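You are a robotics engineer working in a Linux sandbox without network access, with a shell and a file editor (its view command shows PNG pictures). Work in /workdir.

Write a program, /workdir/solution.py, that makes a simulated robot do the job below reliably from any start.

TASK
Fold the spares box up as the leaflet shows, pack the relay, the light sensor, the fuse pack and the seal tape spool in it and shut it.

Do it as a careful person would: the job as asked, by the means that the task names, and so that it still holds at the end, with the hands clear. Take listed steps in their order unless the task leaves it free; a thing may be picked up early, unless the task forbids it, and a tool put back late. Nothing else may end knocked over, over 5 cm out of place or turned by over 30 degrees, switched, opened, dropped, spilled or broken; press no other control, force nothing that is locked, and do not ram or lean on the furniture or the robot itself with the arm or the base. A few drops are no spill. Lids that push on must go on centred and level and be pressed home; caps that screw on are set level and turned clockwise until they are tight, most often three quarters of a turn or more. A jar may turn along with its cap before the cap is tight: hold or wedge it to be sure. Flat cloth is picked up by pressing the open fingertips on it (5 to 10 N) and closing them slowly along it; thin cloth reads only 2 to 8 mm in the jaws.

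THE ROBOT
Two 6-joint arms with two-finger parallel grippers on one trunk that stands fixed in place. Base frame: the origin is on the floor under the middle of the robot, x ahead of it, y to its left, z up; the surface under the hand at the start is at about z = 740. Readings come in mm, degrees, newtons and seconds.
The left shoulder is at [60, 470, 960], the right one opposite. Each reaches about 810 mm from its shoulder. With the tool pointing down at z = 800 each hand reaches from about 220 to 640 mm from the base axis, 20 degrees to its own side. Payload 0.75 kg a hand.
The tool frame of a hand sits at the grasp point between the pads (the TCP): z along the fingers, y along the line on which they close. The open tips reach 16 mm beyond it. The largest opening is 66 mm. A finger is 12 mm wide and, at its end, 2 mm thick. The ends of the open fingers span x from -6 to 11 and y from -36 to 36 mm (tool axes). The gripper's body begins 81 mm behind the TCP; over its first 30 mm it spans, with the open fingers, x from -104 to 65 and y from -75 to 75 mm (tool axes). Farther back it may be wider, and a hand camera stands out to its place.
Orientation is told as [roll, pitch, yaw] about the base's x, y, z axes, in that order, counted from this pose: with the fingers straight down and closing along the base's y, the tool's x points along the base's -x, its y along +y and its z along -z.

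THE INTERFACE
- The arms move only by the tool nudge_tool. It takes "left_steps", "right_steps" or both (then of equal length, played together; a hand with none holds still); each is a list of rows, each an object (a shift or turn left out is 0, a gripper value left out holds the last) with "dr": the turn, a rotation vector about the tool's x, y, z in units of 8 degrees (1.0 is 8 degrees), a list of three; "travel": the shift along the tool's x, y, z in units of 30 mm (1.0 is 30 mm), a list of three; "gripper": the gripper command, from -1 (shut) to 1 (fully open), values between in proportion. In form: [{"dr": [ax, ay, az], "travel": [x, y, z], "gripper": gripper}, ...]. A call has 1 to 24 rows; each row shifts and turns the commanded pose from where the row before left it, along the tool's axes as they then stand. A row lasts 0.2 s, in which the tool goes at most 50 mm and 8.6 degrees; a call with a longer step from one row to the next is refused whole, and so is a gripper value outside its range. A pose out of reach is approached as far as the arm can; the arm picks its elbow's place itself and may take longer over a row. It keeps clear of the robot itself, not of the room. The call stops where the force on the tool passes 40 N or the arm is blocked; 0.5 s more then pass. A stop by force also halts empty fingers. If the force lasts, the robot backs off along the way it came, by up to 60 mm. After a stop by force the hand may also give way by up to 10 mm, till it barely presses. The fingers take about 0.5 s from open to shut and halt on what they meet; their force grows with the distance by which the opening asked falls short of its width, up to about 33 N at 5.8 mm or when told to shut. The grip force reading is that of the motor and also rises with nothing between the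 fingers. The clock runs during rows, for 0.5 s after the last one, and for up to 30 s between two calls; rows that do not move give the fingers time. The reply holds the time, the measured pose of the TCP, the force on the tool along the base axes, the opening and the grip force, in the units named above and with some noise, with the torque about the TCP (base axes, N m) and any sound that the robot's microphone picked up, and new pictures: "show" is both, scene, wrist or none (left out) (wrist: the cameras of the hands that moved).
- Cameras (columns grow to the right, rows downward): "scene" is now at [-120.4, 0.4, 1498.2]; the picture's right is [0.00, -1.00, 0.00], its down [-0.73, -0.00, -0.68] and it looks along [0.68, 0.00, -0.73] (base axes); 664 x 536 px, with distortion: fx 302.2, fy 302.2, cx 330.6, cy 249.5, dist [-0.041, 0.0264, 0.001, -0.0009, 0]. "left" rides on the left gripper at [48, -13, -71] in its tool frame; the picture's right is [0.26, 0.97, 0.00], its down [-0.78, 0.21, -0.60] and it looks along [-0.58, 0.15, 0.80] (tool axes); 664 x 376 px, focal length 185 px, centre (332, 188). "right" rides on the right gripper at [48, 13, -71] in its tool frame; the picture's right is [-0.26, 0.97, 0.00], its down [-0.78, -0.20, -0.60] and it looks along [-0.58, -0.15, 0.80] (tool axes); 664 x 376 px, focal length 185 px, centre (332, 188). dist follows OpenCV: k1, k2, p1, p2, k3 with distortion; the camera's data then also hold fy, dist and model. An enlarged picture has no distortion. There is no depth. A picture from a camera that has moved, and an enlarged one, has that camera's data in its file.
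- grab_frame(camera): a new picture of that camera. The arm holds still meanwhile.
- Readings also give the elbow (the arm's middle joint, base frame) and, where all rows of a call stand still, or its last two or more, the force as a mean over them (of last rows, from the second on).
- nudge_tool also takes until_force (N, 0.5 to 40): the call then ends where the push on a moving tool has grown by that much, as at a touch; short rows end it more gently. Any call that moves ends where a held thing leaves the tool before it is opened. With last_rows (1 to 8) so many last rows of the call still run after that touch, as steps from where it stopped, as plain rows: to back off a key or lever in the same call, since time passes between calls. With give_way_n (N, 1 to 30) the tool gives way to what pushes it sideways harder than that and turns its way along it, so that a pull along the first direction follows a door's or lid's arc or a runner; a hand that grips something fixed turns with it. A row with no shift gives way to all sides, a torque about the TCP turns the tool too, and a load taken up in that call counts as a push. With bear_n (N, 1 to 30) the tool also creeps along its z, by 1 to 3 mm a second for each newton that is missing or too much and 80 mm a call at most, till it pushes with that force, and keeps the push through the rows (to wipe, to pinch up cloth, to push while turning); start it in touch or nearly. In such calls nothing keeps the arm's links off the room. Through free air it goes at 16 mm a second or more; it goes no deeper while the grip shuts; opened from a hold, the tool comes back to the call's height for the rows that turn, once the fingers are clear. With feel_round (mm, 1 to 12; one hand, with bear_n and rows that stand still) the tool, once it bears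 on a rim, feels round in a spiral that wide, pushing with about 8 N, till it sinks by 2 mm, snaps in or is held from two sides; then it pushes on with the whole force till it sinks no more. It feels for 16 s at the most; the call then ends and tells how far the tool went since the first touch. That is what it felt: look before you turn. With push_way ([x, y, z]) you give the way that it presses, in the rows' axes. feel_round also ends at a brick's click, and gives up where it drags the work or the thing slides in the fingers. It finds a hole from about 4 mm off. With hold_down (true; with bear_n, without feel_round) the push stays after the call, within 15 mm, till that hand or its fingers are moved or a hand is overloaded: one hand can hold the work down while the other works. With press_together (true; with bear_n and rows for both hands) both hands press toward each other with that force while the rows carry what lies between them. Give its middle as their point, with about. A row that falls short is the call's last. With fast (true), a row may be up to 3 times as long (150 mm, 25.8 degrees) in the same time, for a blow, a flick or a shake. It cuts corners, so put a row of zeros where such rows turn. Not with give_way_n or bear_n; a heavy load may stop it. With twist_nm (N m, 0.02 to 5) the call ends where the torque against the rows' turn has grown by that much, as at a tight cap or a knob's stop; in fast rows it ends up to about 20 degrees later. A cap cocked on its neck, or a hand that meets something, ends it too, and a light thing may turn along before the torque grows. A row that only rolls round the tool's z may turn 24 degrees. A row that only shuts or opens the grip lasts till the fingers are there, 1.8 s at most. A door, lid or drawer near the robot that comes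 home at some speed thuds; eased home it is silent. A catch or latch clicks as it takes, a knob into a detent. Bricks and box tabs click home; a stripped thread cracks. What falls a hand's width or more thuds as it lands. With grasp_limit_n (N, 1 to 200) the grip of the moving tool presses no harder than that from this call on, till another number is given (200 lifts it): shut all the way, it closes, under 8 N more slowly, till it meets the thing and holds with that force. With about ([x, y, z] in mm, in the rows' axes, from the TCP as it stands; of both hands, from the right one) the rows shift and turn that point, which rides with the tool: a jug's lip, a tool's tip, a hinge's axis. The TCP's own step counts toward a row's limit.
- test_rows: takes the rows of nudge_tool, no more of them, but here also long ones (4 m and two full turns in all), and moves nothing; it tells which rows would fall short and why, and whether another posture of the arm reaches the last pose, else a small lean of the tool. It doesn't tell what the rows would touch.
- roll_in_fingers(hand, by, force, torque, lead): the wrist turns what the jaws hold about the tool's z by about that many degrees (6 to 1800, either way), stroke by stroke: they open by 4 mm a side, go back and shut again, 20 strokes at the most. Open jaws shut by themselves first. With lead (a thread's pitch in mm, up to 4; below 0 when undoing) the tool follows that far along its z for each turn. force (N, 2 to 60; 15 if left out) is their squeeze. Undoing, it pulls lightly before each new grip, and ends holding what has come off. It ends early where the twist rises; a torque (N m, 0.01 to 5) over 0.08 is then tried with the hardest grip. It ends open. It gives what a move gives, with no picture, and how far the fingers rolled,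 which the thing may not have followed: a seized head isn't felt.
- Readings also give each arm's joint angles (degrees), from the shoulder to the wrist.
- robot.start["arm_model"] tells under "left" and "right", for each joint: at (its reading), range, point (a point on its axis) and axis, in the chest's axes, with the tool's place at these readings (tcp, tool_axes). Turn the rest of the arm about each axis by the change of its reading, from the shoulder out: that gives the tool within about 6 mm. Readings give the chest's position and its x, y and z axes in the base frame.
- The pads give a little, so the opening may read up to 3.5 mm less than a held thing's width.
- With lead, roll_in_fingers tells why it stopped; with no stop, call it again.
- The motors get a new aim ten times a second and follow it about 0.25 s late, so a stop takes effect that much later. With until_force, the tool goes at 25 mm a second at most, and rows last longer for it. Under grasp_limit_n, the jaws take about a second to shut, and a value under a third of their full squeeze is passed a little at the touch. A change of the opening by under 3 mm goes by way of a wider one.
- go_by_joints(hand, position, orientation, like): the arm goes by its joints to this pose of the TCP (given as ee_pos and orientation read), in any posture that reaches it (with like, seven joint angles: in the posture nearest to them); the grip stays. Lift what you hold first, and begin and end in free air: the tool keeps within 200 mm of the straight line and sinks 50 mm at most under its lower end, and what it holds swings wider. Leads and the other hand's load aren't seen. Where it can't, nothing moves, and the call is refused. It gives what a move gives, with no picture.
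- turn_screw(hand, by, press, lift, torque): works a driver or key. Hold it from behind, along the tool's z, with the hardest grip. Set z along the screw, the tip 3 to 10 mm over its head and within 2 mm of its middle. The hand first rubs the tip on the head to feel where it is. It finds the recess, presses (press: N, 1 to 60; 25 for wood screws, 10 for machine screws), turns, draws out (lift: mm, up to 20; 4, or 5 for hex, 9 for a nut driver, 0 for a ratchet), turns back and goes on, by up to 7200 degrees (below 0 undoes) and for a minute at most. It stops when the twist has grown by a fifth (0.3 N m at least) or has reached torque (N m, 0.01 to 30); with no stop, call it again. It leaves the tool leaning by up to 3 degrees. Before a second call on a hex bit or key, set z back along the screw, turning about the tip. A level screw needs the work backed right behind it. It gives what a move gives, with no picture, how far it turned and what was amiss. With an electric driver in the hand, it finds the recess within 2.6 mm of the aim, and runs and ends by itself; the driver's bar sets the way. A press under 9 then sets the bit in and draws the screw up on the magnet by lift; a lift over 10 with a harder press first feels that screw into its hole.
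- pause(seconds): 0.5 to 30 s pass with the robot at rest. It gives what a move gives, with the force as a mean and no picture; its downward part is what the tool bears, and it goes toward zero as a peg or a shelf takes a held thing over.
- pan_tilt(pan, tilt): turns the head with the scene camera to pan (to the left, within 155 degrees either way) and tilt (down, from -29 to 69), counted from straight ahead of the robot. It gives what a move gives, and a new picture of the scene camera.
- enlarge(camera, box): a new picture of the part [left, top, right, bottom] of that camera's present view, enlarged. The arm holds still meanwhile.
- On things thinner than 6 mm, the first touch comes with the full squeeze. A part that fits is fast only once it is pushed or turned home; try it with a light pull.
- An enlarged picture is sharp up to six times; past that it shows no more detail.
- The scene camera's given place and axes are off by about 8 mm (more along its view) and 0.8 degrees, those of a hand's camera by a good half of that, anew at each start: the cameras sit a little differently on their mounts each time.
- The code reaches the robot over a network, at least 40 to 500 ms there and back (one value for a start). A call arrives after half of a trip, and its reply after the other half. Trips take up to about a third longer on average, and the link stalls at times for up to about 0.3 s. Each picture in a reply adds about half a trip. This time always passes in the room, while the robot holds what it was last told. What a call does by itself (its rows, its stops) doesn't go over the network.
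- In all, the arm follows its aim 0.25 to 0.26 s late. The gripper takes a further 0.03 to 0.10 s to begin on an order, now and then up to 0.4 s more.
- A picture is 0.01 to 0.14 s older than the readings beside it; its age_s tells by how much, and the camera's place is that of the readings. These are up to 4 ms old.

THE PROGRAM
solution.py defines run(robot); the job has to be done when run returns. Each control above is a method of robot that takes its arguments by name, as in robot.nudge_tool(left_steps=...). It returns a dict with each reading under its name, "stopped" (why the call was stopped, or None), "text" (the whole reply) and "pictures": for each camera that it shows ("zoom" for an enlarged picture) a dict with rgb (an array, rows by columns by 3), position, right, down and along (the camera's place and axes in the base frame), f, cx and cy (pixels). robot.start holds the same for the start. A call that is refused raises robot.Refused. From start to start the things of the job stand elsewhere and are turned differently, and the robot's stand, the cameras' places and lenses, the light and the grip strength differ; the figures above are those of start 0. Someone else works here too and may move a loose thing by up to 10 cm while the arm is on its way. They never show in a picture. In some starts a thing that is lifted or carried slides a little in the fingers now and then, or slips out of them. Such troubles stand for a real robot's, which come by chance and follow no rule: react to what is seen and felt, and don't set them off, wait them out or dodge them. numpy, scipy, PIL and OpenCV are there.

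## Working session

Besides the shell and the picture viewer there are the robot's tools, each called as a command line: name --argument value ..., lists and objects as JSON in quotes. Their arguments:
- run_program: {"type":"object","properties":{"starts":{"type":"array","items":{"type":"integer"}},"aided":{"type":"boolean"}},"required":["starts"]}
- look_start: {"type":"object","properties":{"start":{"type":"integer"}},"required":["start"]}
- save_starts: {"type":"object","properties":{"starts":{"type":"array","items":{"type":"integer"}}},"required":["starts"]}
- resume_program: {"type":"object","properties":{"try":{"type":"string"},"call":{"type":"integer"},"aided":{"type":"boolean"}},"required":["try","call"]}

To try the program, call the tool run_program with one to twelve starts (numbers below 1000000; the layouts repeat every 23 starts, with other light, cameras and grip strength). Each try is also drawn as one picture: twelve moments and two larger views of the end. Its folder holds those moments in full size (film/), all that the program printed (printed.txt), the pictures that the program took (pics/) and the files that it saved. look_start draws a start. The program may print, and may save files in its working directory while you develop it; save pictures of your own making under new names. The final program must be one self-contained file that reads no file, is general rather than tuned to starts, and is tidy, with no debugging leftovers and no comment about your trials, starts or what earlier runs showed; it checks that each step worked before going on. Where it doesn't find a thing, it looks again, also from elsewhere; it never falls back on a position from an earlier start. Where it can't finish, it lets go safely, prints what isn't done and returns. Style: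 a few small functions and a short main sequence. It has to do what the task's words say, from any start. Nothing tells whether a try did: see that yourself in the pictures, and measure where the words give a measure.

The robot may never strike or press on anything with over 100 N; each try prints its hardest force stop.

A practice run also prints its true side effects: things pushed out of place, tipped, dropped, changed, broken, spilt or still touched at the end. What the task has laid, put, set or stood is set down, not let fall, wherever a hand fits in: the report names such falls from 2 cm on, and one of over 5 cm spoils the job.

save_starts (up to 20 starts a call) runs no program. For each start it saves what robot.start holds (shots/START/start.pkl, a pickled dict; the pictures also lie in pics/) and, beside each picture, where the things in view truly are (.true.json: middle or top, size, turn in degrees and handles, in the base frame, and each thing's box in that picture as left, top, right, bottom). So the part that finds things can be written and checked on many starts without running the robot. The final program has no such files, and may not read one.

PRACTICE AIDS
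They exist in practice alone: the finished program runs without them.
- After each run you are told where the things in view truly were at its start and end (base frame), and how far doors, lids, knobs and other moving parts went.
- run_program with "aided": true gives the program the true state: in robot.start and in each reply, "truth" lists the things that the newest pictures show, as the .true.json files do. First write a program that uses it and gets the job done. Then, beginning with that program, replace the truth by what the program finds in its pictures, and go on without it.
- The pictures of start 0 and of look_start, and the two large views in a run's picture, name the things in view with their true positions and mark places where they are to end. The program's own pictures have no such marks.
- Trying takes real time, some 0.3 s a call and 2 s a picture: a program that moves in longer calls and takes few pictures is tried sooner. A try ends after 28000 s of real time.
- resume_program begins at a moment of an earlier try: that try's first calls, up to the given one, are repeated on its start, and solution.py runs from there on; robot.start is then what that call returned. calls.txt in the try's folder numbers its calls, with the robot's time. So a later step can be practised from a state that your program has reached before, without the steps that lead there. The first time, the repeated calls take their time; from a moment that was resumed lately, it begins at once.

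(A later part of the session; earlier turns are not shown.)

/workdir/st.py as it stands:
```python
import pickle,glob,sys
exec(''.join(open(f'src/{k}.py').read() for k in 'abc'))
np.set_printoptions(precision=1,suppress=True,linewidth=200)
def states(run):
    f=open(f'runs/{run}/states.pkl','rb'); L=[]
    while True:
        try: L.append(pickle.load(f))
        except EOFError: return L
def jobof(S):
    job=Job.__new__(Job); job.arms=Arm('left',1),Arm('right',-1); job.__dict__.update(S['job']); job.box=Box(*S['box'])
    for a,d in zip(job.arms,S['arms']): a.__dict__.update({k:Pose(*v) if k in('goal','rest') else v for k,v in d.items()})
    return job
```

```bash
cd /workdir && diff -r src src_121; cat ed.py
```

```text
diff -r src/b.py src_121/b.py
200,201c200
<             wall, lid = np.clip(x[3:], -15, (90, 92))
<             return Box(x[:3], {**box.angles, "back wall": wall, "lid": lid})
---
>             return Box(x[:3], {**box.angles, "back wall": min(x[3], 90), "lid": min(x[4], 92)})
245,246c244,246
<         black = self.value < np.where(self.saturation < .2, .4, .2)
<         evidence = cv2.GaussianBlur(np.float32(np.select([blob > 0, black], [1, -.2], -1)), (0, 0), 1)
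---
>         black = (self.value < .4) & (self.saturation < .2)
>         evidence = np.select([blob > 0, black], [1, -.2], -np.clip(self.value * 3, .3, 1))
>         evidence = cv2.GaussianBlur(np.float32(evidence), (0, 0), 1)
def sub(f,*pairs):
    f='/workdir/src/'+f+'.py'; s=open(f).read()
    for a,b in zip(pairs[::2],pairs[1::2]):
        assert a in s,a
        s=s.replace(a,b)
    open(f,'w').write(s)
def block(f,start,end,new):
    f='/workdir/src/'+f+'.py'; s=open(f).read(); a=s.index(start); b=s.index(end,a) if end else len(s)
    open(f,'w').write(s[:a]+new+s[b:])
```

```bash
cd /workdir && sed -n 350,610p src/c.py
```

```text
    edge = partial(edge_pose, job, fold)
    job.work(arm, edge(0, -2, away=4), edge(0, -2, 5, away=-1), edge(12, 3, 7, deep=3), edge(24, 5, 7, deep=4),
             edge(36, 5, 4, deep=6), step=4)
    angles = 75, 95, 115, 130, 142, 152, OVERBENT, OVERBENT
    job.trace(arm, [edge(55, 4, 2, deep=10)] + [edge(a, 4 + max(0, a - 120) / 9, inset=10) for a in angles], 6, 15)
    job.call("pause", seconds=8)
    job.work(arm, edge(145, 4, inset=10), edge(120, 2, inset=10), edge(100, inset=10), edge(75, away=8))
    job.lift(arm, 70)
    job.lift(job.other(arm))


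def room_for(job, fold):
    """Degrees of joint travel, or half millimetres of room on the table, that a crease leaves."""
    start = edge_pose(job, fold, 0, away=5)
    rail = [(start.tip + start.axes @ vec(0, y, -112))[0] for y in (-75, 75)]
    edge = job.box.point(*fold.hinge + fold.out * WALL)[0]
    return min(fold.arm.plan([raised(start, 80), start, edge_pose(job, fold, OVERBENT)])[0],
               holding_swing(job, job.other(fold.arm), fold.spot)[0],
               (min(rail) - 215) / 2, (625 - max(rail)) / 2, (edge - job.table_edge) / 2)


def side_creases(job, end, sign):
    """The ways to crease a side, the preferred ones first."""
    for (u, v, spot), arm in product(((0, 10, -35), (30, 30, -35), (30, 10, -55), (30, 55, -10)),
                                     (job.front, job.back)):
        way = job.inward(arm)
        for lean in (30, 42)[::sign]:
            yield Crease(end + " side", arm, vec(86.6 * sign, spot * way, 0), out=U * sign, along=V * way, lean=lean,
                         spot=(u, v * way, 42))


def handiest(job, creases):
    return max(creases, key=lambda fold: min(room_for(job, fold), 8))


def fold_side(job, end, sign):
    """Stand up the near or the far side."""
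    def done():
        job.look(end + " side", end + " front ear", end + " back ear")
        return job.box.angles[end + " side"] > 80

    attempt(job, f"folding the {end} side", lambda: crease(job, handiest(job, side_creases(job, end, sign))), done)


# ---------------------------------------------------------------- ears and front wall

def fold_ear(job, end, sign, way):
    """Turn in the ear of the near or far side at the front (way 1) or the back (way -1)."""
    arm, name = (job.front, end + " front ear") if way > 0 else (job.back, end + " back ear")
    mirror = vec(sign, way, 1)

    def pad(angle, force=0, radius=42, away=0):
        hand = turn(UP, -np.clip(angle, 0, 90))
        ear = turn(UP, -angle)
        point = vec(86.6, -68.2, 15) + ear @ vec(1.5 + 6 * abs((hand.T @ ear)[1, 0]) + away, -radius, 0)
        z = turn(V, np.interp(angle, (0, 90, 140), (8, 0, -20))) @ slant(27, 90)
        return job.box.pose(mirror * point, mirror * z, mirror * (hand @ -V), mirror * (ear @ -U * force), 50,
                            mirror * (hand @ U), edge=5)

    def act():
        hold(job, job.other(arm), -32 * sign, *((35, 38) if way > 0 else (-15, 32)), force=20)
        start = pad(-40, radius=38, away=8)
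        job.hover(arm, start, pad(45), pad(90), pad(162), height=60)
        job.go(arm, start, step=15)
        job.work(arm, pad(-10, 1), pad(20, 2), pad(50, 2))
        job.trace(arm, [pad(a, 2.5) for a in (80, 105, 130, 150, 162, 162)], 10, 7)
        job.call("pause", seconds=4)
        job.work(arm, pad(140, 1), pad(115), pad(95), pad(90, away=10))
        job.lift(arm, 70)
        job.lift(job.other(arm))

    def done():
        job.look(name, end + " side")
        return job.box.angles[name] > 78

    attempt(job, "turning in the " + name, act, done)


def under_front(job, angle, lift=0, radius=84, w=0, gap=0, u=0):
    """The pose of the finger under the strip that makes the front wall, raised by some angle."""
    tipped, tilt = turn(U, -angle), np.interp(angle, (0, 90), (35, 25))
    point = vec(u, -71.6, 1.5 + w) + tipped @ vec(0, -radius, -4)
    return job.box.pose(point, slant(tilt, 90), U, tipped @ UP * lift, gap, V)


def over_front(job, angle, gap, force):
    """The pose of the finger that rolls the inner wall over the top of the standing front wall."""
    tipped, tilt = turn(U, -angle), np.interp(angle, (30, 90, 120), (25, 5, 0))
    point = (vec(0, -71.6, 49.5) + turn(U, -min(angle * .8, 90)) @ UP * 6.8
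             + tipped @ vec(0, -1.5 - 2 * max(0, tipped[2, 2]), 32))
    return job.box.pose(point, slant(tilt, 90), U, tipped @ V * force, gap, V, edge=5)


def start_front(job):
    """Lift the box by a side, get a finger under the front strip and bend it up a little."""
    arm, holder = job.front, job.back
    side, under = partial(side_grip, job, holder, 1, -20, 25), partial(under_front, job, u=55)

    def act():
        take_wall(job, holder, side)
        job.hover(arm, under(0, radius=125, w=12), under(45), height=60)
        job.go(arm, under(0, radius=125, w=12), step=15)
        job.go(holder, side(w=62), step=8)
        job.go(arm, under(0, radius=86, w=12), step=8)
        job.move({arm: [under(18, 1)], holder: [side(force=6)]}, step=5)
        job.move({arm: [under(32, 3), under(45, 3)], holder: [side(force=8)] * 2}, step=6, rest=4)
        job.move({arm: [under(30), under(15), under(0, radius=92, w=8)], holder: [side(force=2)] * 3}, step=10)
        job.go(arm, under(0, radius=125, w=8))
        job.grip(holder, 40)
        job.lift(holder, 70)
        job.lift(arm)

    def done():
        job.look("front wall")
        return job.box.angles["front wall"] > 9

    attempt(job, "raising the front wall", act, done)


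def behind_front(job, v, w, tilt, gap):
    """The pose in which the outer finger meets the outside of a half rolled front wall."""
    return job.box.pose((0, v, w), slant(tilt, 90), U, gap=gap, finger=-V)


def roll_from_flat(job):
    """Raise the front strip and turn its end over and down into the tray."""
    arm, under, over = job.front, partial(under_front, job), partial(over_front, job)
    job.hover(arm, under(0, radius=125, w=8), under(85), over(135, 33, 0), height=60)
    job.go(arm, under(0, radius=125, w=8), under(0, radius=92, w=8))
    job.work(arm, under(15, 1), under(30, 2), under(45, 2), step=10)
    job.work(arm, under(65, 2, gap=50), step=6)
    job.trace(arm, [under(85, 2, gap=50), over(25, 50, 3), over(50, 50, 4), over(70, 50, 5), over(90, 50, 6)], 8, 15)
    job.trace(arm, [over(105, 46, 7), over(120, 39, 7), over(135, 33, 5)], 8, 10)


def roll_from_half(job):
    """Do the same with a strip that has been rolled before and has sprung back."""
    arm, behind, over = job.front, partial(behind_front, job), partial(over_front, job)
    job.hover(arm, behind(-165, 28, 42, 66), over(135, 33, 0), height=60)
    job.go(arm, behind(-165, 28, 42, 66))
    job.work(arm, behind(-100, 32, 42, 66), behind(-74, 38, 38, 47), behind(-73, 38, 20, 39), step=7)
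    job.trace(arm, [over(105, 39, 6), over(120, 39, 7), over(135, 33, 5)], 8, 10)


def astride_front(job, u, v, w, force=0, gap=0):
    """The pose in which the jaws straddle the rolled front wall from above."""
    return job.box.pose((u, v, w), DOWN, U, DOWN * force, gap)


def latch(job):
    """Ease one hand's pinch on the rolled wall and press the wall's top home with the other."""
    arm, front, clear = job.back, job.front, raised(job.back.goal, 70)

    def ridge(towards, w, force=0):
        return job.box.pose((58, -66, w), slant(40, towards), turn(UP, towards) @ -V, DOWN * force, edge=5)

    top = max((partial(ridge, towards) for towards in (180, 195, 210, 225)),
              key=lambda top: min(arm.plan([clear, top(75), top(52)])[0], 12))
    job.go(arm, raised(arm.goal, 0), clear, top(75), top(60), step=15)
    job.go(front, front.goal, rest=5, grasp_limit_n=6)
    #D note(job, 'loose%.1f/%.0f' % (job.gap(front), job.reply[front.name + '_finger_force']), front)
    job.go(arm, top(54, 2), top(52, 18), step=5, rest=3)
    job.press(arm, 34)
    job.call("pause", seconds=1.5)
    #D note(job, 'top', arm)
    job.go(front, front.goal._replace(gap=66), rest=5, grasp_limit_n=200)
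    #D note(job, 'open', arm)
    job.lift(front, 60)
    job.go(arm, top(54), top(80), clear, step=20)


def roll_front(job):
    """Raise the front wall, roll it over the ears and press its tabs into their slots."""
    arm = job.front

    def act():
        hold(job, job.back, 0, 36, 43)
        roll, w = (roll_from_flat, 12) if job.box.angles["inner wall"] < 25 else (roll_from_half, 18)
        roll(job)
        #D note(job, 'over', arm); note(job, 'H', job.back)
        job.press(job.back, 18)
        job.work(arm, astride_front(job, -25, -62, w + 2, 3, 33), step=5)
        job.work(arm, astride_front(job, -25, -68.2, w, 4, 0), step=5, rest=3)
        #D note(job, 'pinch%.0f' % job.gap(arm), arm)
        latch(job)

    def done():
        job.look(("front wall", "wall top", "inner wall"), "front wall")
        return job.clicks > 0 and job.box.angles["front wall"] > 75

    job.clicks = 0
    attempt(job, "locking the front wall", act, done, tries=7)
    ends = [f"{end} {name}" for end, _ in ENDS for name in ("side", "front ear", "back ear")]
    job.box.angles.update(dict.fromkeys(["front wall", "wall top", "inner wall"] + ends, 90.))


# ---------------------------------------------------------------- packing

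def locate(job, spare):
    """Where a spare lies; the hands' cameras look for it if the scene camera does not see it."""
    place = job.overview().find(spare)
    for arm in job.arms:
        for x, y in (330, 330), (520, 330), (420, 120):
            if place is None:
                job.travel(arm, Pose(vec(x, y * arm.side, TABLE + 170), leaning(0, -30 * arm.side), ZERO, 66))
                place = job.wrist(arm)[0].find(spare)
                job.park()
    if place is None:
        raise Trouble("it is not to be seen")
    return place


def slot(job, spare):
    """u and v of a spare's place in the box."""
    return spare.slot[0] * job.front.side, spare.slot[1]


def carrying_path(job, arm, spare, place, tilt, towards, skew):
    """The poses from a spare on the table to its place in the box, low but for crossing the wall."""
    axes = turn(turn(UP, towards) @ U, skew) @ leaning(tilt, towards)
    pick = Pose(vec(*place[:2], TABLE + 8) - axes @ U * 5, axes)
    (u, v), way = slot(job, spare), job.inward(arm)

    def over(v, w):
        return job.box.pose((u, v, w), slant(tilt, 90 * way), -V * way, edge=5)

    if job.box.spot(place)[1] * way > -140:
        return [pick, raised(pick, 68), over(v, 76), over(v, 10)]
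    return [pick, raised(pick, 32), over(-135 * way, 40), over(-125 * way, 76), over(v, 76), over(v, 10)]


def choose_grasp(job, spare, place):
    """The room that the handiest grasp leaves, its arm, and its tilt, bearing and skew."""
    def room(grasp):
        path = carrying_path(job, arm, spare, place, *grasp)
        return job.room(arm, raised(path[0], 70), *path)

    def merit(grasp):
        tilt, towards, skew = grasp
        turning = max(0, abs(wrap(towards + 90 * arm.side)) - 90)
        return room(grasp) - abs(skew) / 2 - abs(tilt - 20) / 10 - turning / 30

    arm = job.arms[int(place[1] < job.box.place[1])]
    bearings = np.arange(0, 120, 30) * -arm.side if spare.width == 50 else (place[2], place[2] + 180)
    best = max(product((20, 10, 25, 0), bearings, (0, -8, 8, -16, 16)), key=merit)
    return room(best), arm, *best


def way_clear(job, spare, place, room):
    """The shift that brings a spare away from the tray's walls, or to where a hand has room for it."""
    spot, half = job.box.spot(place), vec(86.6, 68.2, 0)
    outside = spot - np.clip(spot, -half, half)
    if not outside.any():
        return job.box.axes @ (np.clip(spot, np.minimum(45 - half, 0), np.maximum(half - 45, 0)) - spot)
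    if norm(outside) < 60 or choose_grasp(job, spare, place)[0] >= room:
        return job.box.axes @ outside * max(0, 60 / norm(outside) - 1)
    way = vec(450, 300 * np.sign(place[1]), 0) - vec(*place[:2], 0)
    return way * 70 / norm(way)


def drag(job, place, way):
```

```bash
cd /workdir && cat src/b.py
```

```text
# ---------------------------------------------------------------- the box and the spares

def strip(v0, v1, half0, half1=None):
    """Corners of a panel that lies across the blank, its hinge first."""
    half1 = half1 or half0
    return [(-half0, v0), (half0, v0), (half1, v1), (-half1, v1)]


def blank_panels():
    """Each panel's parent and its corners on the flat blank, its hinge first."""
    panels = {"floor": (None, strip(-71.6, 71.6, 86.6)),
              "front wall": ("floor", strip(-71.6, -119.6, 85.5)),
              "wall top": ("front wall", strip(-119.6, -126.4, 83.7)),
              "inner wall": ("wall top", strip(-126.4, -173.7, 83.7, 81)),
              "back wall": ("floor", strip(71.6, 119.6, 85.5)),
              "lid": ("back wall", strip(119.6, 252.7, 82)),
              "flap": ("lid", strip(252.7, 291.7, 76.8, 65.7))}
    for end, sign in ("near", 1), ("far", -1):
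        side = end + " side"
        for name, parent, corners in (
                ("side", "floor", [(86.6, -68.2), (86.6, 68.2), (134.6, 68.2), (134.6, -68.2)]),
                ("front ear", side, [(132.5, -68.2), (90.5, -68.2), (90.5, -128.5), (122, -128.5), (132.5, -109.7)]),
                ("back ear", side, [(132.5, 68.2), (90.5, 68.2), (90.5, 123), (122, 123), (132.5, 103.4)]),
                ("wing", "lid", [(82, 245), (82, 126.4), (95, 132), (109, 148), (122, 171), (122, 229.7)])):
            panels[f"{end} {name}"] = parent, [(u * sign, v) for u, v in corners]
    return {name: (parent, np.array([(u, v, 1.5) for u, v in corners]))
            for name, (parent, corners) in panels.items()}


def edges_of(corners):
    """Start, end and outward normal of each edge of a flat panel."""
    for a, b in zip(corners, np.roll(corners, -1, 0)):
        normal = np.cross(b - a, UP) / norm(b - a)
        yield a, b, normal * np.sign(normal @ (a - corners.mean(0)))


def on_blank(point):
    return any(cv2.pointPolygonTest(np.float32(corners[:, :2]), tuple(point[:2]), False) > 0
               for _, corners in PANELS.values())


PANELS = blank_panels()
WALL = 48   # height of the walls
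HINGES = {name: np.cross(UP, next(edges_of(corners))[2]) for name, (_, corners) in PANELS.items()}
CUTS = {name: np.array([edge for edge in edges_of(corners) if not on_blank((edge[0] + edge[1]) / 2 + edge[2])])
        .reshape(-1, 3, 3) for name, (_, corners) in PANELS.items()}


class Box:
    """Where the box lies (x, y and the bearing of its v axis) and how far each fold is turned."""

    def __init__(self, place, angles=None):
        self.place = vec(*place[:2], wrap(place[2]))
        self.angles = dict(angles or dict.fromkeys(PANELS, 0.))
        self.origin = vec(*self.place[:2], TABLE)
        v = turn(UP, self.place[2]) @ U
        self.axes = np.stack([np.cross(v, UP) * -np.sign(v[1]), v, UP], 1)

    def point(self, u, v, w=0):
        return self.origin + self.axes @ vec(u, v, w)

    def spot(self, place):
        """Box coordinates of a place on the table."""
        return (vec(*place[:2], TABLE) - self.origin) @ self.axes

    def panels(self):
        """For each panel the matrix and shift that take it from the flat blank into the room."""
        placed = {None: (self.axes, self.origin)}
        for name, (parent, corners) in PANELS.items():
            matrix, shift = placed[parent]
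            folded = matrix @ turn(HINGES[name], self.angles[name])
            placed[name] = folded, shift + (matrix - folded) @ corners[0]
        del placed[None]
        return placed

    def pose(self, point, z, x=DOWN, push=ZERO, gap=0, finger=ZERO, edge=None):
        """The pose that puts the lower corner of the fingertips at a point in box coordinates.

        With finger, it is the inner face of the finger on that side; edge picks another spot
        along the fingertip's width.
        """
        axes = tool_axes(self.axes @ z, self.axes @ x)
        if edge is None:
            edge = 5 if abs(axes[2, 0]) < .1 else 11 if axes[2, 0] < 0 else -1
        offset = vec(edge, np.sign(axes[:, 1] @ self.axes @ finger) * gap / 2, 0)
        return Pose(self.point(*point) - axes @ offset, axes, self.axes @ push, gap)

    def distance(self, other):
        """How far the blank's ends lie from those of another box."""
        return max(norm(self.point(0, v) - other.point(0, v)) for v in (-100, 200))


def block(length, width, height):
    return np.array([(x * length / 2, y * width / 2, z * height) for x in (-1, 1) for y in (-1, 1) for z in (0, 1)])


def disc(diameter, height):
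    return np.array([turn(UP, a) @ vec(diameter / 2, 0, height) for a in range(0, 360, 15)])


# Hue range and shape of the coloured part, width in the jaws and place (u, v) in the box.
Spare = namedtuple("Spare", "name hues shape width slot")
SPARES = (Spare("relay", (10, 28), block(33, 27, 21), 27, (0, -20)),
          Spare("light sensor", (205, 235), block(45, 30, 18), 30, (-44, -12)),
          Spare("fuse pack", (115, 160), block(50, 32, 19), 32, (44, -13)),
          Spare("seal tape spool", (-12, 9), disc(50, 17), 50, (-6, 37)))


# ---------------------------------------------------------------- seeing

def best_fit(score, start, spread):
    """The values near start at which score is highest."""
    for scale in 1, .15:
        simplex = start + np.vstack([0 * spread, np.diag(spread * scale)])
        start = minimize(lambda x: -score(x), start, method="Nelder-Mead",
                         options={"initial_simplex": simplex, "xatol": .1, "fatol": np.inf}).x
    return start


class View:
    """A picture, its camera's place and what its colours tell."""

    def __init__(self, picture, camera=None):
        self.position, self.axes = camera or (
            picture["position"], np.stack([picture[k] for k in ("right", "down", "along")], 1))
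        self.focal, self.centre = picture["f"], vec(picture["cx"], picture["cy"])
        rgb = picture["rgb"].astype(np.float32)
        pale = rgb.min(2)
        rgb /= np.median(rgb[pale >= np.percentile(pale, 90)], 0)
        hue, self.saturation, self.value = cv2.split(cv2.cvtColor(rgb, cv2.COLOR_RGB2HSV))
        self.hue = (hue + 60) % 360 - 60
        self.warmth = cv2.GaussianBlur(rgb[..., 0] - rgb[..., 2], (0, 0), .8)
        # self.card is 1 on card, -1 on the table and 0 on anything else; self.cuts marks thin dark lines.
        card = np.clip((self.saturation - .18) / .1, -1, 1)
        other = (card > 0) & ((self.hue < 27) | (self.hue > 55))
        lit = np.clip((self.value - np.where(card > 0, .2, .42)) / .1, 0, 1)
        self.card = np.float32(np.where(other, 0, card) * lit)
        self.shades = np.log(self.value[self.card > .5])
        around = cv2.morphologyEx(self.value, cv2.MORPH_CLOSE, np.ones((9, 9)))
        self.cuts = cv2.GaussianBlur((around - self.value) / (around + .2), (0, 0), 1.2) - .08

    def pixels(self, points, camera=None):
        position, axes = camera or (self.position, self.axes)
        seen = (points - position) @ axes
        return seen[..., :2] / np.maximum(seen[..., 2:], 1) * self.focal + self.centre

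    def spot(self, pixel, height=0):
        """The point at a height above the table that a pixel shows."""
        ray = self.axes @ vec(*(pixel - self.centre) / self.focal, 1)
        return self.position + ray * (TABLE + height - self.position[2]) / ray[2]

    def fine(self, points):
        """Pixels in the sixteenths that OpenCV draws with."""
        return np.int32(np.round(self.pixels(points) * 16))

    def cover(self, solids):
        """The mask of the pixels that some convex solids cover."""
        mask = np.zeros(self.card.shape, np.uint8)
        for corners in solids:
            cv2.fillConvexPoly(mask, cv2.convexHull(self.fine(corners)), 1, shift=4)
        return mask

    def match(self, box):
        """How well a box's outline and its dark cut edges agree with the picture."""
        slabs, lines = [], np.zeros(self.card.shape, np.uint8)
        for name, (matrix, shift) in box.panels().items():
            corners = PANELS[name][1] @ matrix.T + shift
            slabs.append(np.vstack([corners + matrix[:, 2] * 1.5, corners - matrix[:, 2] * 1.5]))
            cuts = CUTS[name] @ matrix.T
            facing = cuts[:, 2] @ (self.position - corners[0]) > .2 * norm(self.position - corners[0])
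            cv2.polylines(lines, list(self.fine(cuts[facing, :2] + shift)), False, 1, shift=4)
        return np.vdot(self.card, self.cover(slabs)) + 12 * np.vdot(self.cuts, lines)

    def shading(self, box):
        """How well the card's brightness is explained by giving each panel one shade."""
        faces = [PANELS[name][1] @ matrix.T + shift for name, (matrix, shift) in box.panels().items()]
        labels = np.zeros(self.card.shape, np.uint8)
        for i in np.argsort([face.mean(0) @ vec(-.1, 0, 1) for face in faces]):
            cv2.fillConvexPoly(labels, self.fine(faces[i]), int(i + 1), shift=4)
        labels = labels[self.card > .5]
        return (np.bincount(labels, self.shades) ** 2 / np.maximum(np.bincount(labels), 1)).sum()

    def likeness(self, box):
        return self.match(box) + self.shading(box)

    def fit_place(self, box, spread):
        place = best_fit(lambda x: self.match(Box(x, box.angles)), box.place, vec(1, 1, .35) * spread)
        return Box(place, box.angles)

    def fit_folds(self, box, names):
        """The box with the named folds turned alike to where they match best."""
        def turned(angle):
            return Box(box.place, {**box.angles, **dict.fromkeys(names, angle)})
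        rough = max(range(-45 if "ear" in names[0] else 0, 150, 3), key=lambda a: self.likeness(turned(a)))
        return max([box] + [turned(rough + d) for d in range(-2, 3)], key=self.likeness)

    def fit_lid(self, box):
        """The box with its place, back wall and lid fitted together, from open to shut."""
        def posed(x):
            wall, lid = np.clip(x[3:], -15, (90, 92))
            return Box(x[:3], {**box.angles, "back wall": wall, "lid": lid})
        return max((posed(best_fit(lambda x: self.match(posed(x)), vec(*box.place, *angles), vec(12, 12, 5, 10, 10)))
                    for angles in ((90, 90), (70, 70), (45, 45), (10, 50), (40, 0), (5, 0))), key=self.likeness)

    def fit_box(self, box, folds=()):
        """The box as this picture shows it; folds are groups of panels that may have turned."""
        for names in folds:
            box = self.fit_folds(box, names)
        box = self.fit_place(box, 12)
        for names in folds:
            box = self.fit_folds(box, names)
        return self.fit_place(box, 2) if folds else box

    def agreement(self, box):
        """The share of the box's plainly seen outline area that is card in the picture."""
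        mask = self.cover(PANELS[name][1] @ matrix.T + shift for name, (matrix, shift) in box.panels().items())
        return np.vdot(self.card > 0, mask * 1.) / max(np.vdot(np.abs(self.card) > 0, mask * 1.), mask.sum() / 3, 1)

    def blobs(self, hues):
        """Convex masks of the solid patches in a range of hues; near the card's hue they have to be more vivid."""
        vivid = self.saturation > np.interp(self.hue, (21, 25, 60, 100), (.3, .5, .5, .25))
        colour = (self.hue > hues[0]) & (self.hue < hues[1]) & (self.value > .2) & vivid
        colour = cv2.morphologyEx(np.uint8(colour), cv2.MORPH_CLOSE, np.ones((5, 5)))
        hulls = map(cv2.convexHull, cv2.findContours(colour, cv2.RETR_EXTERNAL, cv2.CHAIN_APPROX_SIMPLE)[0])
        masks = [cv2.fillConvexPoly(np.zeros_like(colour), hull, 1) for hull in hulls if cv2.contourArea(hull) > 30]
        return [mask for mask in masks if colour[mask > 0].mean() > .35]

    def find(self, spare, near=None):
        """x, y and bearing of a spare on the table or in the box, or None."""
        ground = np.where(self.saturation > .2, (abs(self.hue - 40) < 15) & (self.value > .12), self.value > .3)
        best, found = .15, None
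        for blob in self.blobs(spare.hues):
            spot = self.spot(np.argwhere(blob).mean(0)[::-1], 12)
            if 180 < spot[0] < 800 and abs(spot[1]) < 560 and (near is None or norm(spot[:2] - near[:2]) < 130):
                size = blob.sum() / max(self.cover([spare.shape + vec(*spot[:2], TABLE)]).sum(), 1)
                around = ground[cv2.dilate(blob, np.ones((13, 13))) > blob].mean()
                cut_off = blob.sum() > blob[1:-1, 1:-1].sum()
                merit = min(size, 1 / size) * min(around / .6, 1) / (3 if cut_off else 1)
                if merit > best:
                    best, found = merit, (blob, spot)
        return found and self.fit_spare(spare, *found)

    def fit_spare(self, spare, blob, spot):
        """The place at which a spare covers its patch best; what is black may be a part of it."""
        black = self.value < np.where(self.saturation < .2, .4, .2)
        evidence = cv2.GaussianBlur(np.float32(np.select([blob > 0, black], [1, -.2], -1)), (0, 0), 1)

        def score(x):
            return np.vdot(evidence, self.cover([spare.shape @ turn(UP, x[2]).T + vec(*x[:2], TABLE)]))
        return max((best_fit(score, vec(*spot[:2], angle), vec(4, 4, 20)) for angle in (0, 45, 90, 135)), key=score)

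    def bright(self, xs, ys):
        """Whether the points of a grid at the table's height are as bright as the table."""
        column, row = self.pixels(np.array([[(x, y, TABLE) for y in ys] for x in xs], float)).transpose(2, 0, 1)
        return map_coordinates(self.value, [row, column], order=1, mode="nearest") > .45

    def table_edges(self):
        """The least x at which the table is seen right across the middle, and the y of its left edge."""
        near = self.bright(range(150, 400), range(-200, 201, 10)).mean(1) > .9
        beyond = self.bright(range(350, 600, 5), range(300, 520)).mean(0) < .4
        return 150 + np.argmax(near), 300 + np.argmax(np.r_[beyond, True])

    def aim(self, box):
        """Turn the camera till the box's outline roughly matches the picture."""
        axes = self.axes

        def score(x):
            self.axes = axes @ turn(x)
            return self.match(box)
        self.axes = axes @ turn(best_fit(score, ZERO, vec(4, 4, 4)))

    def edges_near(self, pixels, across, reach):
        """Where card gives way to table on lines across some pixels, and which of these finds are clear."""
        def sample(image, at):
            return map_coordinates(image, [at[..., 1], at[..., 0]], order=1, mode="nearest")

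        offsets = np.arange(-reach - 2, reach + 2.1, .5)
        profile = sample(self.warmth, pixels[:, None] + offsets[:, None] * across[:, None])
        drop = profile[:, :-4] - profile[:, 4:]
        peak = drop[:, 1:-1].argmax(1) + 1
        before, top, after = (drop[np.arange(len(drop)), peak + d] for d in (-1, 0, 1))
        fraction = np.clip((before - after) / np.minimum(before - 2 * top + after, -1e-6) / 2, -1, 1)
        edge = pixels + (offsets[peak + 2] + fraction / 2)[:, None] * across
        unhidden = sample(self.value, edge + 7 * across) > .7 * sample(self.value, edge - 3 * across)
        inside = (edge > 3).all(1) & (edge < np.subtract(self.warmth.shape[::-1], 4)).all(1)
        return edge, (top > .06) & unhidden & inside

    def fit_blank(self, box):
        """The camera's place that fits the flat blank's edges in the picture, and its covariance.

        Returns None if too little of the outline is found.
        """
        points, normals = BLANK_RIM @ box.axes.T + box.origin, BLANK_NORMALS @ box.axes.T

        def seen(x, points):
            return self.pixels(points, shifted(self.position, self.axes, x))

        def misses(y):
            return np.r_[((seen(y, points) - edge) * across).sum(1)[good], (y - x) * .02]

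        x = np.zeros(6)
        for reach in 30, 15, 8, 4, 3:
            start = seen(x, points)
            across = (seen(x, points + np.cross(normals, UP)) - start) @ vec((0, -1), (1, 0))
            across *= np.sign(((seen(x, points + normals) - start) * across).sum(1))[:, None]
            across /= norm(across, axis=1)[:, None] + 1e-9
            edge, good = self.edges_near(start, across, reach)
            if good.sum() < 70:
                return None
            fit = least_squares(misses, x, loss="cauchy", f_scale=reach / 6)
            x = fit.x
        if (np.abs(fit.fun[:-6]) < 1).mean() < .8:
            return None
        return shifted(self.position, self.axes, x), np.linalg.inv(fit.jac.T @ fit.jac)


def shifted(position, axes, x):
    """A camera shifted along and turned about its own axes; a unit of turn is 1 mm at 300 mm."""
    return position + axes @ x[:3], axes @ turn(np.degrees(x[3:] / 300))


def blank_rim():
    """Points on the upper edge of the flat blank's outline, and its outward normals there."""
    rim = [(a + (b - a) * s / norm(b - a) + UP * 1.5, normal)
           for name, cuts in CUTS.items() for a, b, normal in cuts
           if not on_blank((a + b) / 2 + 8 * normal) and not ("wing" in name and min(a[1], b[1]) < 170)
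           for s in np.arange(3, norm(b - a) - 2.9, 4)]
    return np.array([(p, n) for p, n in rim if not (p[1] < -170 and 28 < abs(p[0]) < 67)]).transpose(1, 0, 2)


BLANK_RIM, BLANK_NORMALS = blank_rim()
```

```bash
cd /workdir && cat src/a.py; cat /tmp/st.py; ls runs | tail -15
```

```text
"""Fold the spares box, pack the four spares in it and shut it.

Lengths are in mm, angles in degrees, forces in newtons. Box coordinates start under the middle
of the box's floor: u runs towards the robot, v towards the lid and w upwards.
"""
from collections import namedtuple
from functools import partial
from itertools import count, cycle, product

import cv2
import numpy as np
from scipy.ndimage import map_coordinates
from scipy.optimize import least_squares, minimize
from scipy.spatial.transform import Rotation


class Trouble(Exception):
    """A move or a check went wrong; the step can be tried again."""


class Refusal(Trouble):
    """The robot would not make a move, and stands as before."""


class Unfinished(Exception):
    """A step has used up its tries."""


# ---------------------------------------------------------------- geometry

def vec(*values):
    return np.array(values, float)


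TABLE = 740.0
ZERO, U, V, UP, DOWN = vec(0, 0, 0), vec(1, 0, 0), vec(0, 1, 0), vec(0, 0, 1), vec(0, 0, -1)
norm = np.linalg.norm


def turn(axis, angle=1.0):
    """Matrix of the turn about an axis, or of a rotation vector."""
    return cv2.Rodrigues(np.radians(axis * angle))[0]


def turn_vector(matrix):
    return Rotation.from_matrix(matrix).as_rotvec(degrees=True)


def wrap(angle):
    return (angle + 180) % 360 - 180


def bearing(direction):
    return np.degrees(np.arctan2(direction[1], direction[0]))


def slant(tilt, towards):
    """The direction that leans from straight down by tilt towards a bearing."""
    return turn(UP, towards) @ turn(V, -tilt) @ DOWN


def tool_axes(z, x):
    """Tool axes with the fingers along z and the camera as nearly towards x as can be."""
    x = x - z * (x @ z)
    x = x / norm(x)
    return np.stack([x, np.cross(z, x), z], 1)


def leaning(tilt, towards):
    """Tool axes for leaning fingers that close level, with the camera underneath."""
    return tool_axes(slant(tilt, towards), turn(UP, towards) @ -U)


# The point between the fingertips, the tool's axes, the force to exert and the jaws' opening.
Pose = namedtuple("Pose", "tip axes push gap", defaults=(ZERO, 0.0))


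def raised(pose, height):
    return pose._replace(tip=pose.tip + UP * height, push=ZERO)


def between(a, b, t):
    """The pose a share t of the way from a to b; the opening changes in steps of over 3 mm."""
    steps = max(1, int(abs(b.gap - a.gap) / 3.3))
    return Pose(a.tip + (b.tip - a.tip) * t, a.axes @ turn(turn_vector(a.axes.T @ b.axes), t),
                a.push + (b.push - a.push) * t, a.gap + (b.gap - a.gap) * round(steps * t) / steps)


def rows_between(a, b, step):
    """Number of rows that keeps shift, turn and change of force gentle."""
    turning = norm(turn_vector(a.axes.T @ b.axes)) / 6 + norm(b.push - a.push) / 4.5
    return int(np.ceil(max(1, norm(b.tip - a.tip) / step, turning) - 1e-6))


# ---------------------------------------------------------------- arms

class Arm:
    """Kinematics of one arm, with the sag, friction and give of its soft joints."""

    LOW, HIGH = vec(-175, -104, 2, -175, -105, -175), vec(175, 70, 178, 175, 126, 175)
    GIVE = vec(.9, .3, .3, 1.5, .5, 4) / 1000     # degrees per N mm
    UPPER, FORE, HAND = vec(59.55, 0, 300), 300, 216
    TIP = vec(0, 0, 16)                           # fingertips, from the robot's grasp point
    UPRIGHT = np.diag([-1., 1, -1])
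    # The outermost points of the gripper's body, its camera and the wrist, from the fingertips.
    HULL = vec((15, 75, -112), (-15, 75, -112), (15, -75, -112), (-15, -75, -112), (-104, 0, -116), (65, 0, -100),
               (40, 0, -216), (-40, 0, -216), (0, 40, -216), (0, -40, -216))

    def __init__(self, name, side):
        self.name, self.side = name, side
        self.shoulder = vec(60, 470 * side, 960)
        self.signs = vec(-1, 1, 1, -1, 1, -1) if side > 0 else np.ones(6)
        self.rest = Pose(vec(330, 260 * side, 1090), self.UPRIGHT)
        self.errors = np.zeros(15)   # joint offsets, camera shift, camera turn, base shift
        self.goal = self.rest
        self.joints = self.heading = self.command = None
        self.loaded = False

    def chain(self, q):
        """Points on the joints' axes, those axes, the tip and the tool's axes."""
        base = turn(UP, q[0])
        upper = base @ turn(V, q[1])
        fore = upper @ turn(V, q[2])
        twist = fore @ turn(UP, q[3])
        tool = twist @ turn(V, q[4]) @ turn(UP, q[5])
        elbow = self.shoulder + upper @ self.UPPER
        wrist = elbow + fore[:, 2] * self.FORE
        return (np.array([self.shoulder, self.shoulder, elbow, wrist, wrist, wrist]),
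                np.array([UP, base[:, 1], base[:, 1], fore[:, 2], twist[:, 1], tool[:, 2]]),
                wrist + tool[:, 2] * self.HAND, tool)

    def jacobian(self, q):
        points, axes, tip, _ = self.chain(q)
        return np.hstack([np.cross(axes, tip - points), axes]).T

    def true_place(self, q, errors=None):
        """Where tip and tool axes really are when the joints read q."""
        errors = self.errors if errors is None else errors
        tip, axes = self.chain(q + errors[:6])[2:]
        return tip + errors[12:], axes

    def camera(self, q, mount, errors=None):
        """Where the hand's camera really is, and its axes, from its nominal place on the tool."""
        errors = self.errors if errors is None else errors
        tip, axes = self.true_place(q, errors)
        return tip + axes @ (mount[0] + errors[6:9]), axes @ turn(errors[9:12]) @ mount[1]

    def postures(self, pose):
        """Both sets of joint readings that give a pose; none if it is out of reach."""
        wrist = pose.tip - self.errors[12:] - pose.axes[:, 2] * self.HAND - self.shoulder
        a, b, d = norm(self.UPPER), self.FORE, norm(wrist)
        if d >= a + b:
            return []
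        pan, slope = bearing(wrist), np.degrees(np.arccos(wrist[2] / d))
        upper = slope - np.degrees(np.arccos((a * a + d * d - b * b) / (2 * a * d))
                                   + np.arctan2(self.UPPER[0], self.UPPER[2]))
        fore = slope + np.degrees(np.arccos((b * b + d * d - a * a) / (2 * b * d)))
        m = (turn(UP, pan) @ turn(V, fore)).T @ pose.axes
        twist, roll = bearing(m[:, 2]), bearing((-m[2, 0], m[2, 1]))
        bend = np.degrees(np.arccos(np.clip(m[2, 2], -1, 1)))
        return [vec(pan, upper, fore - upper, *wrap(q)) - self.errors[:6]
                for q in (vec(twist, bend, roll), vec(twist + 180, -bend, roll + 180))]

    def margin(self, q):
        """Degrees to the nearest joint limit or to a straight wrist."""
        return min((q - self.LOW).min(), (self.HIGH - q).min(), abs(q[4]) - 5)

    def nearest(self, pose, q):
        return min(self.postures(pose), key=lambda p: np.abs(p - q).sum(), default=None)

    def plan(self, poses):
        """The margin left along a path, and the posture to start it in."""
        path = list(poses[:1])
        for a, b in zip(poses, poses[1:]):
            n = rows_between(a._replace(push=ZERO), b._replace(push=ZERO), 40)
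            path += [between(a, b, (i + 1) / n) for i in range(n)]
        best = -90, None
        for flipped, first in enumerate(self.postures(path[0])):
            q, room = first, 15
            for pose in path:
                before, q = q, self.nearest(pose, q)
                if q is None:
                    return -90, None
                room = min(room, self.margin(q), 35 - np.abs(q - before).max())
            if room - 3 * flipped > best[0]:
                best = room - 3 * flipped, first
        return best

    def lag(self, q):
        """How far the joints come to rest from their command, through weight and friction."""
        _, axes, _, tool = self.chain(q)
        upper, fore = np.sin(np.radians([q[1] + 11.2, q[1] + q[2]]))
        hand = axes @ np.cross(tool[:, 2], DOWN)
        sag = vec(0, .63 * upper + .78 * fore + .22 * hand[1], .59 * fore + .2 * hand[1],
                  .4 * hand[3], .4 * hand[4], 0)
        return sag - vec(.2, .4 + .5 * upper, .47, .18, .17, .24) * self.heading

    def aim_at(self, q, pose):
        """Note and return the command (grasp point, axes) under which the arm settles at q."""
        give = self.GIVE * (self.jacobian(q)[:3].T @ pose.push)
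        tip, axes = self.chain(q - self.lag(q) + give)[2:]
        self.joints, self.goal, self.command = q, pose, (tip - axes @ self.TIP, axes)
        return self.command

    def row_to(self, pose):
        """The next row of nudge_tool."""
        q = self.nearest(pose, self.joints)
        if q is None or (q < self.LOW).any() or (q > self.HIGH).any():
            raise Trouble(f"the {self.name} arm does not reach")
        self.heading = np.clip(self.heading + (q - self.joints) / .12, -1, 1)
        (point, axes), gap = self.command, self.goal.gap
        new_point, new_axes = self.aim_at(q, pose)
        row = {"travel": list(axes.T @ (new_point - point) / 30),
               "dr": list(turn_vector(axes.T @ new_axes) / 8)}
        return row if pose.gap == gap else dict(row, gripper=pose.gap / 33 - 1)

    def read(self, reply):
        """The joint readings, sharpened by the reading of the tool's pose."""
        axes = Rotation.from_euler("xyz", reply[self.name + "_orientation"], degrees=True)
        axes = axes.as_matrix() @ self.UPRIGHT
        tip = reply[self.name + "_ee_pos"] + axes @ self.TIP
        q = np.delete(reply[self.name + "_joint angles"], 2) * self.signs
        weights = vec(1, 1, 1, 150, 150, 150)
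        for _ in range(2):
            now, now_axes = self.chain(q)[2:]
            miss = np.r_[tip - now, np.radians(turn_vector(axes @ now_axes.T))] * weights
            jac = np.radians(self.jacobian(q)) * weights[:, None]
            q = q + np.linalg.solve(jac.T @ jac + .05 * np.eye(6), jac.T @ miss)
        return q

    def restart(self, reply):
        """Take the command to be where the arm now stands, as the robot does after a stop."""
        self.joints, self.heading = self.read(reply), np.zeros(6)
        tip, axes = self.chain(self.joints)[2:]
        self.command = tip - axes @ self.TIP, axes
        self.goal = Pose(*self.true_place(self.joints), ZERO, self.goal.gap)


class Hands:
    """Moves the two arms and keeps the robot's latest readings."""

    def __init__(self, robot):
        self.robot, self.reply = robot, robot.start
        self.arms = Arm("left", 1), Arm("right", -1)
        self.clicks = 0
        for arm in self.arms:
            arm.goal = arm.goal._replace(gap=66)
            arm.restart(self.reply)

    def call(self, control, **arguments):
        try:
            self.reply = getattr(self.robot, control)(**arguments)
        except self.robot.Refused as why:
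            raise Refusal(f"refused: {why}") from why
        self.clicks += self.reply["text"].count("click")
        if self.reply["stopped"]:
            raise Trouble(self.reply["stopped"].split(" (the readings")[0])

    def other(self, arm):
        return self.arms[arm is self.arms[0]]

    def tip(self, arm):
        return arm.true_place(arm.read(self.reply))[0]

    def gap(self, arm):
        return self.reply[arm.name + "_finger_gap"]

    def move(self, ways, step=12, rest=0, **options):
        """Lead each arm in ways through its poses along straight lines, all in step."""
        rows = {arm: [] for arm in ways}
        for poses in zip(*ways.values()):
            n = max(rows_between(arm.goal, pose, step) for arm, pose in zip(ways, poses))
            for arm, pose in zip(ways, poses):
                start = arm.goal
                rows[arm] += [arm.row_to(between(start, pose, (i + 1) / n)) for i in range(n)]
        rows = {arm.name + "_steps": steps + [{}] * rest for arm, steps in rows.items()}
        for i in range(0, max(map(len, rows.values())), 24):
            self.call("nudge_tool", **options, **{name: steps[i:i + 24] for name, steps in rows.items()})

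    def go(self, arm, *poses, **pace):
        self.move({arm: poses}, **pace)

    def grip(self, arm, gap):
        """Set the jaws' opening and return what they then measure."""
        if gap != arm.goal.gap:
            self.go(arm, arm.goal._replace(gap=gap), rest=3)
        return self.gap(arm)

    def lift(self, arm, height=80):
        self.go(arm, raised(arm.goal, 0), raised(arm.goal, height), step=20)

    def travel(self, arm, *poses):
        """Go by the joints to the first pose, in a posture from which the others can follow.

        Where that would swing the hand low, it goes by way of its resting place.
        """
        room, q = arm.plan(poses)
        if room < 0:
            raise Trouble(f"the {arm.name} arm does not reach")
        heights = [arm.chain(joints)[2][2] for joints in np.linspace(arm.joints, q, 12)]
        if min(heights) < min(heights[0] - 15, heights[-1] - 15, TABLE + 100):
            self.swing(arm, arm.rest, arm.plan([arm.rest])[1])
        self.swing(arm, poses[0], q)
        self.grip(arm, poses[0].gap)

    def swing(self, arm, pose, q):
        arm.heading = np.clip((q - arm.joints) / 2, -1, 1)
        point, axes = arm.aim_at(q, pose._replace(gap=arm.goal.gap))
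        angles = Rotation.from_matrix(axes @ arm.UPRIGHT).as_euler("xyz", degrees=True)
        self.call("go_by_joints", hand=arm.name, position=list(point), orientation=list(angles),
                  like=list(np.insert(q * arm.signs, 2, 0)))

    def hover(self, arm, *poses, height=80):
        self.travel(arm, raised(poses[0], height), *poses)

    def part(self):
        """Draw the hands some way towards their resting places, so that each has room to turn."""
        ways = {}
        for arm in self.arms:
            way = arm.rest.tip - arm.goal.tip
            pose = arm.goal._replace(tip=arm.goal.tip + way * 60 / max(norm(way), 60))
            q = arm.nearest(pose, arm.joints)
            if q is not None and arm.margin(q) > 2 and np.abs(q - arm.joints).max() < 40:
                ways[arm] = [pose]
        if ways:
            self.move(ways, step=20)

    def park(self):
        """Take both hands, the higher one first, out of the scene camera's way."""
        if norm(self.arms[0].goal.tip - self.arms[1].goal.tip) < 200:
            self.part()
        for arm in sorted(self.arms, key=lambda arm: -arm.goal.tip[2]):
            if norm(arm.goal.tip - arm.rest.tip) > 1:
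                self.travel(arm, arm.rest._replace(gap=arm.goal.gap))

    def press(self, arm, force):
        """Push down harder or softer till the hand reads that force."""
        for _ in range(5):
            missing = force - self.reply[arm.name + "_contact_force"][2]
            if abs(missing) < 1.5:
                break
            self.go(arm, arm.goal._replace(push=arm.goal.push + DOWN * min(missing, 2 + missing / 2)), rest=1)

    def work(self, arm, *poses, **pace):
        """Move one hand while the other, which holds the box down, braces against its push."""
        holder = self.other(arm)
        braced = [holder.goal._replace(push=vec(*-pose.push[:2] / 2, holder.goal.push[2]))
                  for pose in poses]
        self.move({arm: poses, holder: braced}, **pace)

    def trace(self, arm, poses, step, most):
        """Work through poses one by one, learning the push that keeps the tip on them."""
        extra = ZERO
        for pose in poses:
            push = pose.push + extra
            push = push * min(1, most / (norm(push) + 1e-6))
            self.work(arm, pose._replace(push=push), step=step)
            jac = arm.jacobian(arm.joints)[:3]
            softness = np.radians(jac * arm.GIVE) @ jac.T + .3 * np.eye(3)
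            more = .7 * np.linalg.solve(softness, pose.tip - self.tip(arm))
            extra = push - pose.push + more * min(1, 4 / (norm(more) + 1e-6))

    def recover(self):
        for _ in range(3):
            try:
                self.let_go()
                return self.park()
            except Trouble as why:
                print(f"letting go: {why}")
        raise Unfinished("getting the hands clear")

    def let_go(self):
        """After trouble: set down what is carried, open pinching jaws and rise clear."""
        for arm in self.arms:
            arm.restart(self.reply)
        for arm in self.arms:
            if self.gap(arm) > 1.5:
                if arm.loaded:
                    self.set_down(arm)
                gap = min(66, self.gap(arm) + (12 if arm.loaded else 36))
                self.go(arm, arm.goal._replace(gap=gap), rest=3, grasp_limit_n=200)
            arm.loaded = False
            if arm.goal.tip[2] < TABLE + 100:
                self.lift(arm, TABLE + 110 - arm.goal.tip[2])

    def set_down(self, arm):
        """Lower the hand till what it carries touches something."""
        way = arm.goal.axes.T @ DOWN * (arm.goal.tip[2] - TABLE - 4) / 24 / 30
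        self.reply = self.robot.nudge_tool(until_force=8, **{arm.name + "_steps": [{"travel": list(way)}] * 24})
        arm.restart(self.reply)


import sys; sys.path.insert(0,'/workdir')
from lk import *
from multiprocessing import Pool
num=lambda f:int(f.split('/')[-1].split('_')[0])
def pic(p):
    j=json.load(open(p[:-3]+'json')); c={k:np.array(v) if isinstance(v,list) else v for k,v in j.items()}; c['rgb']=np.array(Image.open(p).convert('RGB')); return c
def one(d):
    Z=sorted(glob.glob(d+'/pics/*zoom.png'),key=num); N=list(map(num,Z)); s=1 if int(d.split('start')[1])%23 in(3,18) else -1
    v=View(pic(Z[0])); b=max((v.fit_place(Box((430,0,90*s+k)),40) for k in(-30,0,30)),key=v.match); v=View(pic(Z[2])); cam=v.fit_blank(v.fit_box(b))[0]
    i=max(i for i in range(len(N)-3) if N[i+3]-N[i]==3); A={k:90. for k in PANELS}; A.update(floor=0,lid=0,flap=77); A['back wall']=35
    v=View(pic(Z[i+3]),cam); b=v.fit_box(v.fit_lid(Box((425,-10*s,90*s),A))); o=d[-4:]
    for sp in SPARES:
        p=v.find(sp); m=b.spot(p); u,w,_=(m+sp.shape@turn(UP,p[2]).T@b.axes).T; o+=f' {m[0]*-s:.0f},{m[1]:.0f} j{np.max([abs(u)-75,-48-w,w-72]):.0f}|'
    for k in -5,-2:
        c=View(pic(Z[k]),cam).fit_lid(b); o+=f" {c.angles['back wall']+c.angles['lid']:.0f}/{View(pic(Z[k+1]),cam).fit_box(c,[['flap']]).angles['flap']:.0f}"
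    return o
with Pool(2) as P: print('\n'.join(P.map(one,[d for d in sorted(glob.glob(f'runs/{sys.argv[1]}_*')) if '3008' not in d])))
120_start3
120_start6
120_start9
121_start2990
121_start2991
121_start2992
121_start2993
121_start2994
121_start2995
121_start2997
121_start2998
121_start3000
121_start3001
121_start3002
121_start3008
```

```bash
cd /workdir && ls runs/121_start3008 && cat runs/121_start3008/printed.txt && python3 /tmp/st.py 121; ls runs/121_start2990; cat ends.py; nproc
```

```text
calls.txt
film
film.png
pics
printed.txt
solution.py
packing the fuse pack: not yet
shutting the lid: not yet
pressing the lid home: stopped in row 15 (right hand): the force on the tool passed its limit at 41 N
The box is folded, packed and shut.
2990 -11,-29 j1| -50,-18 j-7| 37,-8 j-15| -8,31 j-16| 179/68 180/66
2991 -9,-24 j-5| -50,-20 j-5| 36,-15 j-8| -10,28 j-19| 178/71 182/142
2992 -11,-26 j-5| -48,-19 j-5| 38,-24 j1| -9,23 j-24| 179/77 178/77
2993 -0,-31 j1| -38,-12 j-13| 45,-13 j-9| -4,38 j-9| 178/79 178/92
2994 -10,-22 j-6| -49,-10 j-10| 35,-18 j-5| -9,29 j-19| 178/71 178/80
2995 -10,-26 j-3| -49,-13 j-11| 39,-17 j-6| -6,29 j-18| 180/130 178/78
2997 -8,-22 j-8| -48,-16 j-9| 38,-11 j-12| -7,28 j-19| 180/132 180/132
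2998 -10,-28 j-1| -47,-11 j-11| 36,-21 j-2| -8,28 j-20| 178/82 180/135
3000 -9,-21 j-8| -49,-13 j-11| 38,-9 j-14| -9,31 j-16| 178/73 178/78
3001 -10,-27 j-1| -49,-16 j-9| 36,-12 j-11| -6,33 j-14| 179/71 179/126
3002 -8,-32 j3| -46,-14 j-11| 37,-17 j-6| -6,30 j-17| 178/68 179/68
calls.txt
film
film.png
pics
printed.txt
solution.py
from lk import *
import re
ims=[]
for d in sorted(glob.glob(f'runs/{sys.argv[1]}_start*'),key=lambda d:int(d.split('start')[1])):
    F=sorted(glob.glob(d+'/pics/*_zoom.png'),key=lambda f:int(f.split('/')[-1].split('_')[0]))
    N=[int(f.split('/')[-1].split('_')[0]) for f in F]
    four=[i for i in range(len(N)-3) if N[i+3]-N[i]==3]
    for f in (F[four[-1]+3] if four else F[-1]),F[-1]:
        im=np.array(Image.open(f).convert('RGB').resize((400,320))); cv2.putText(im,d.split('start')[1],(5,25),0,.9,(255,0,0),2); ims.append(im)
sheet(ims,6,260)
2
```

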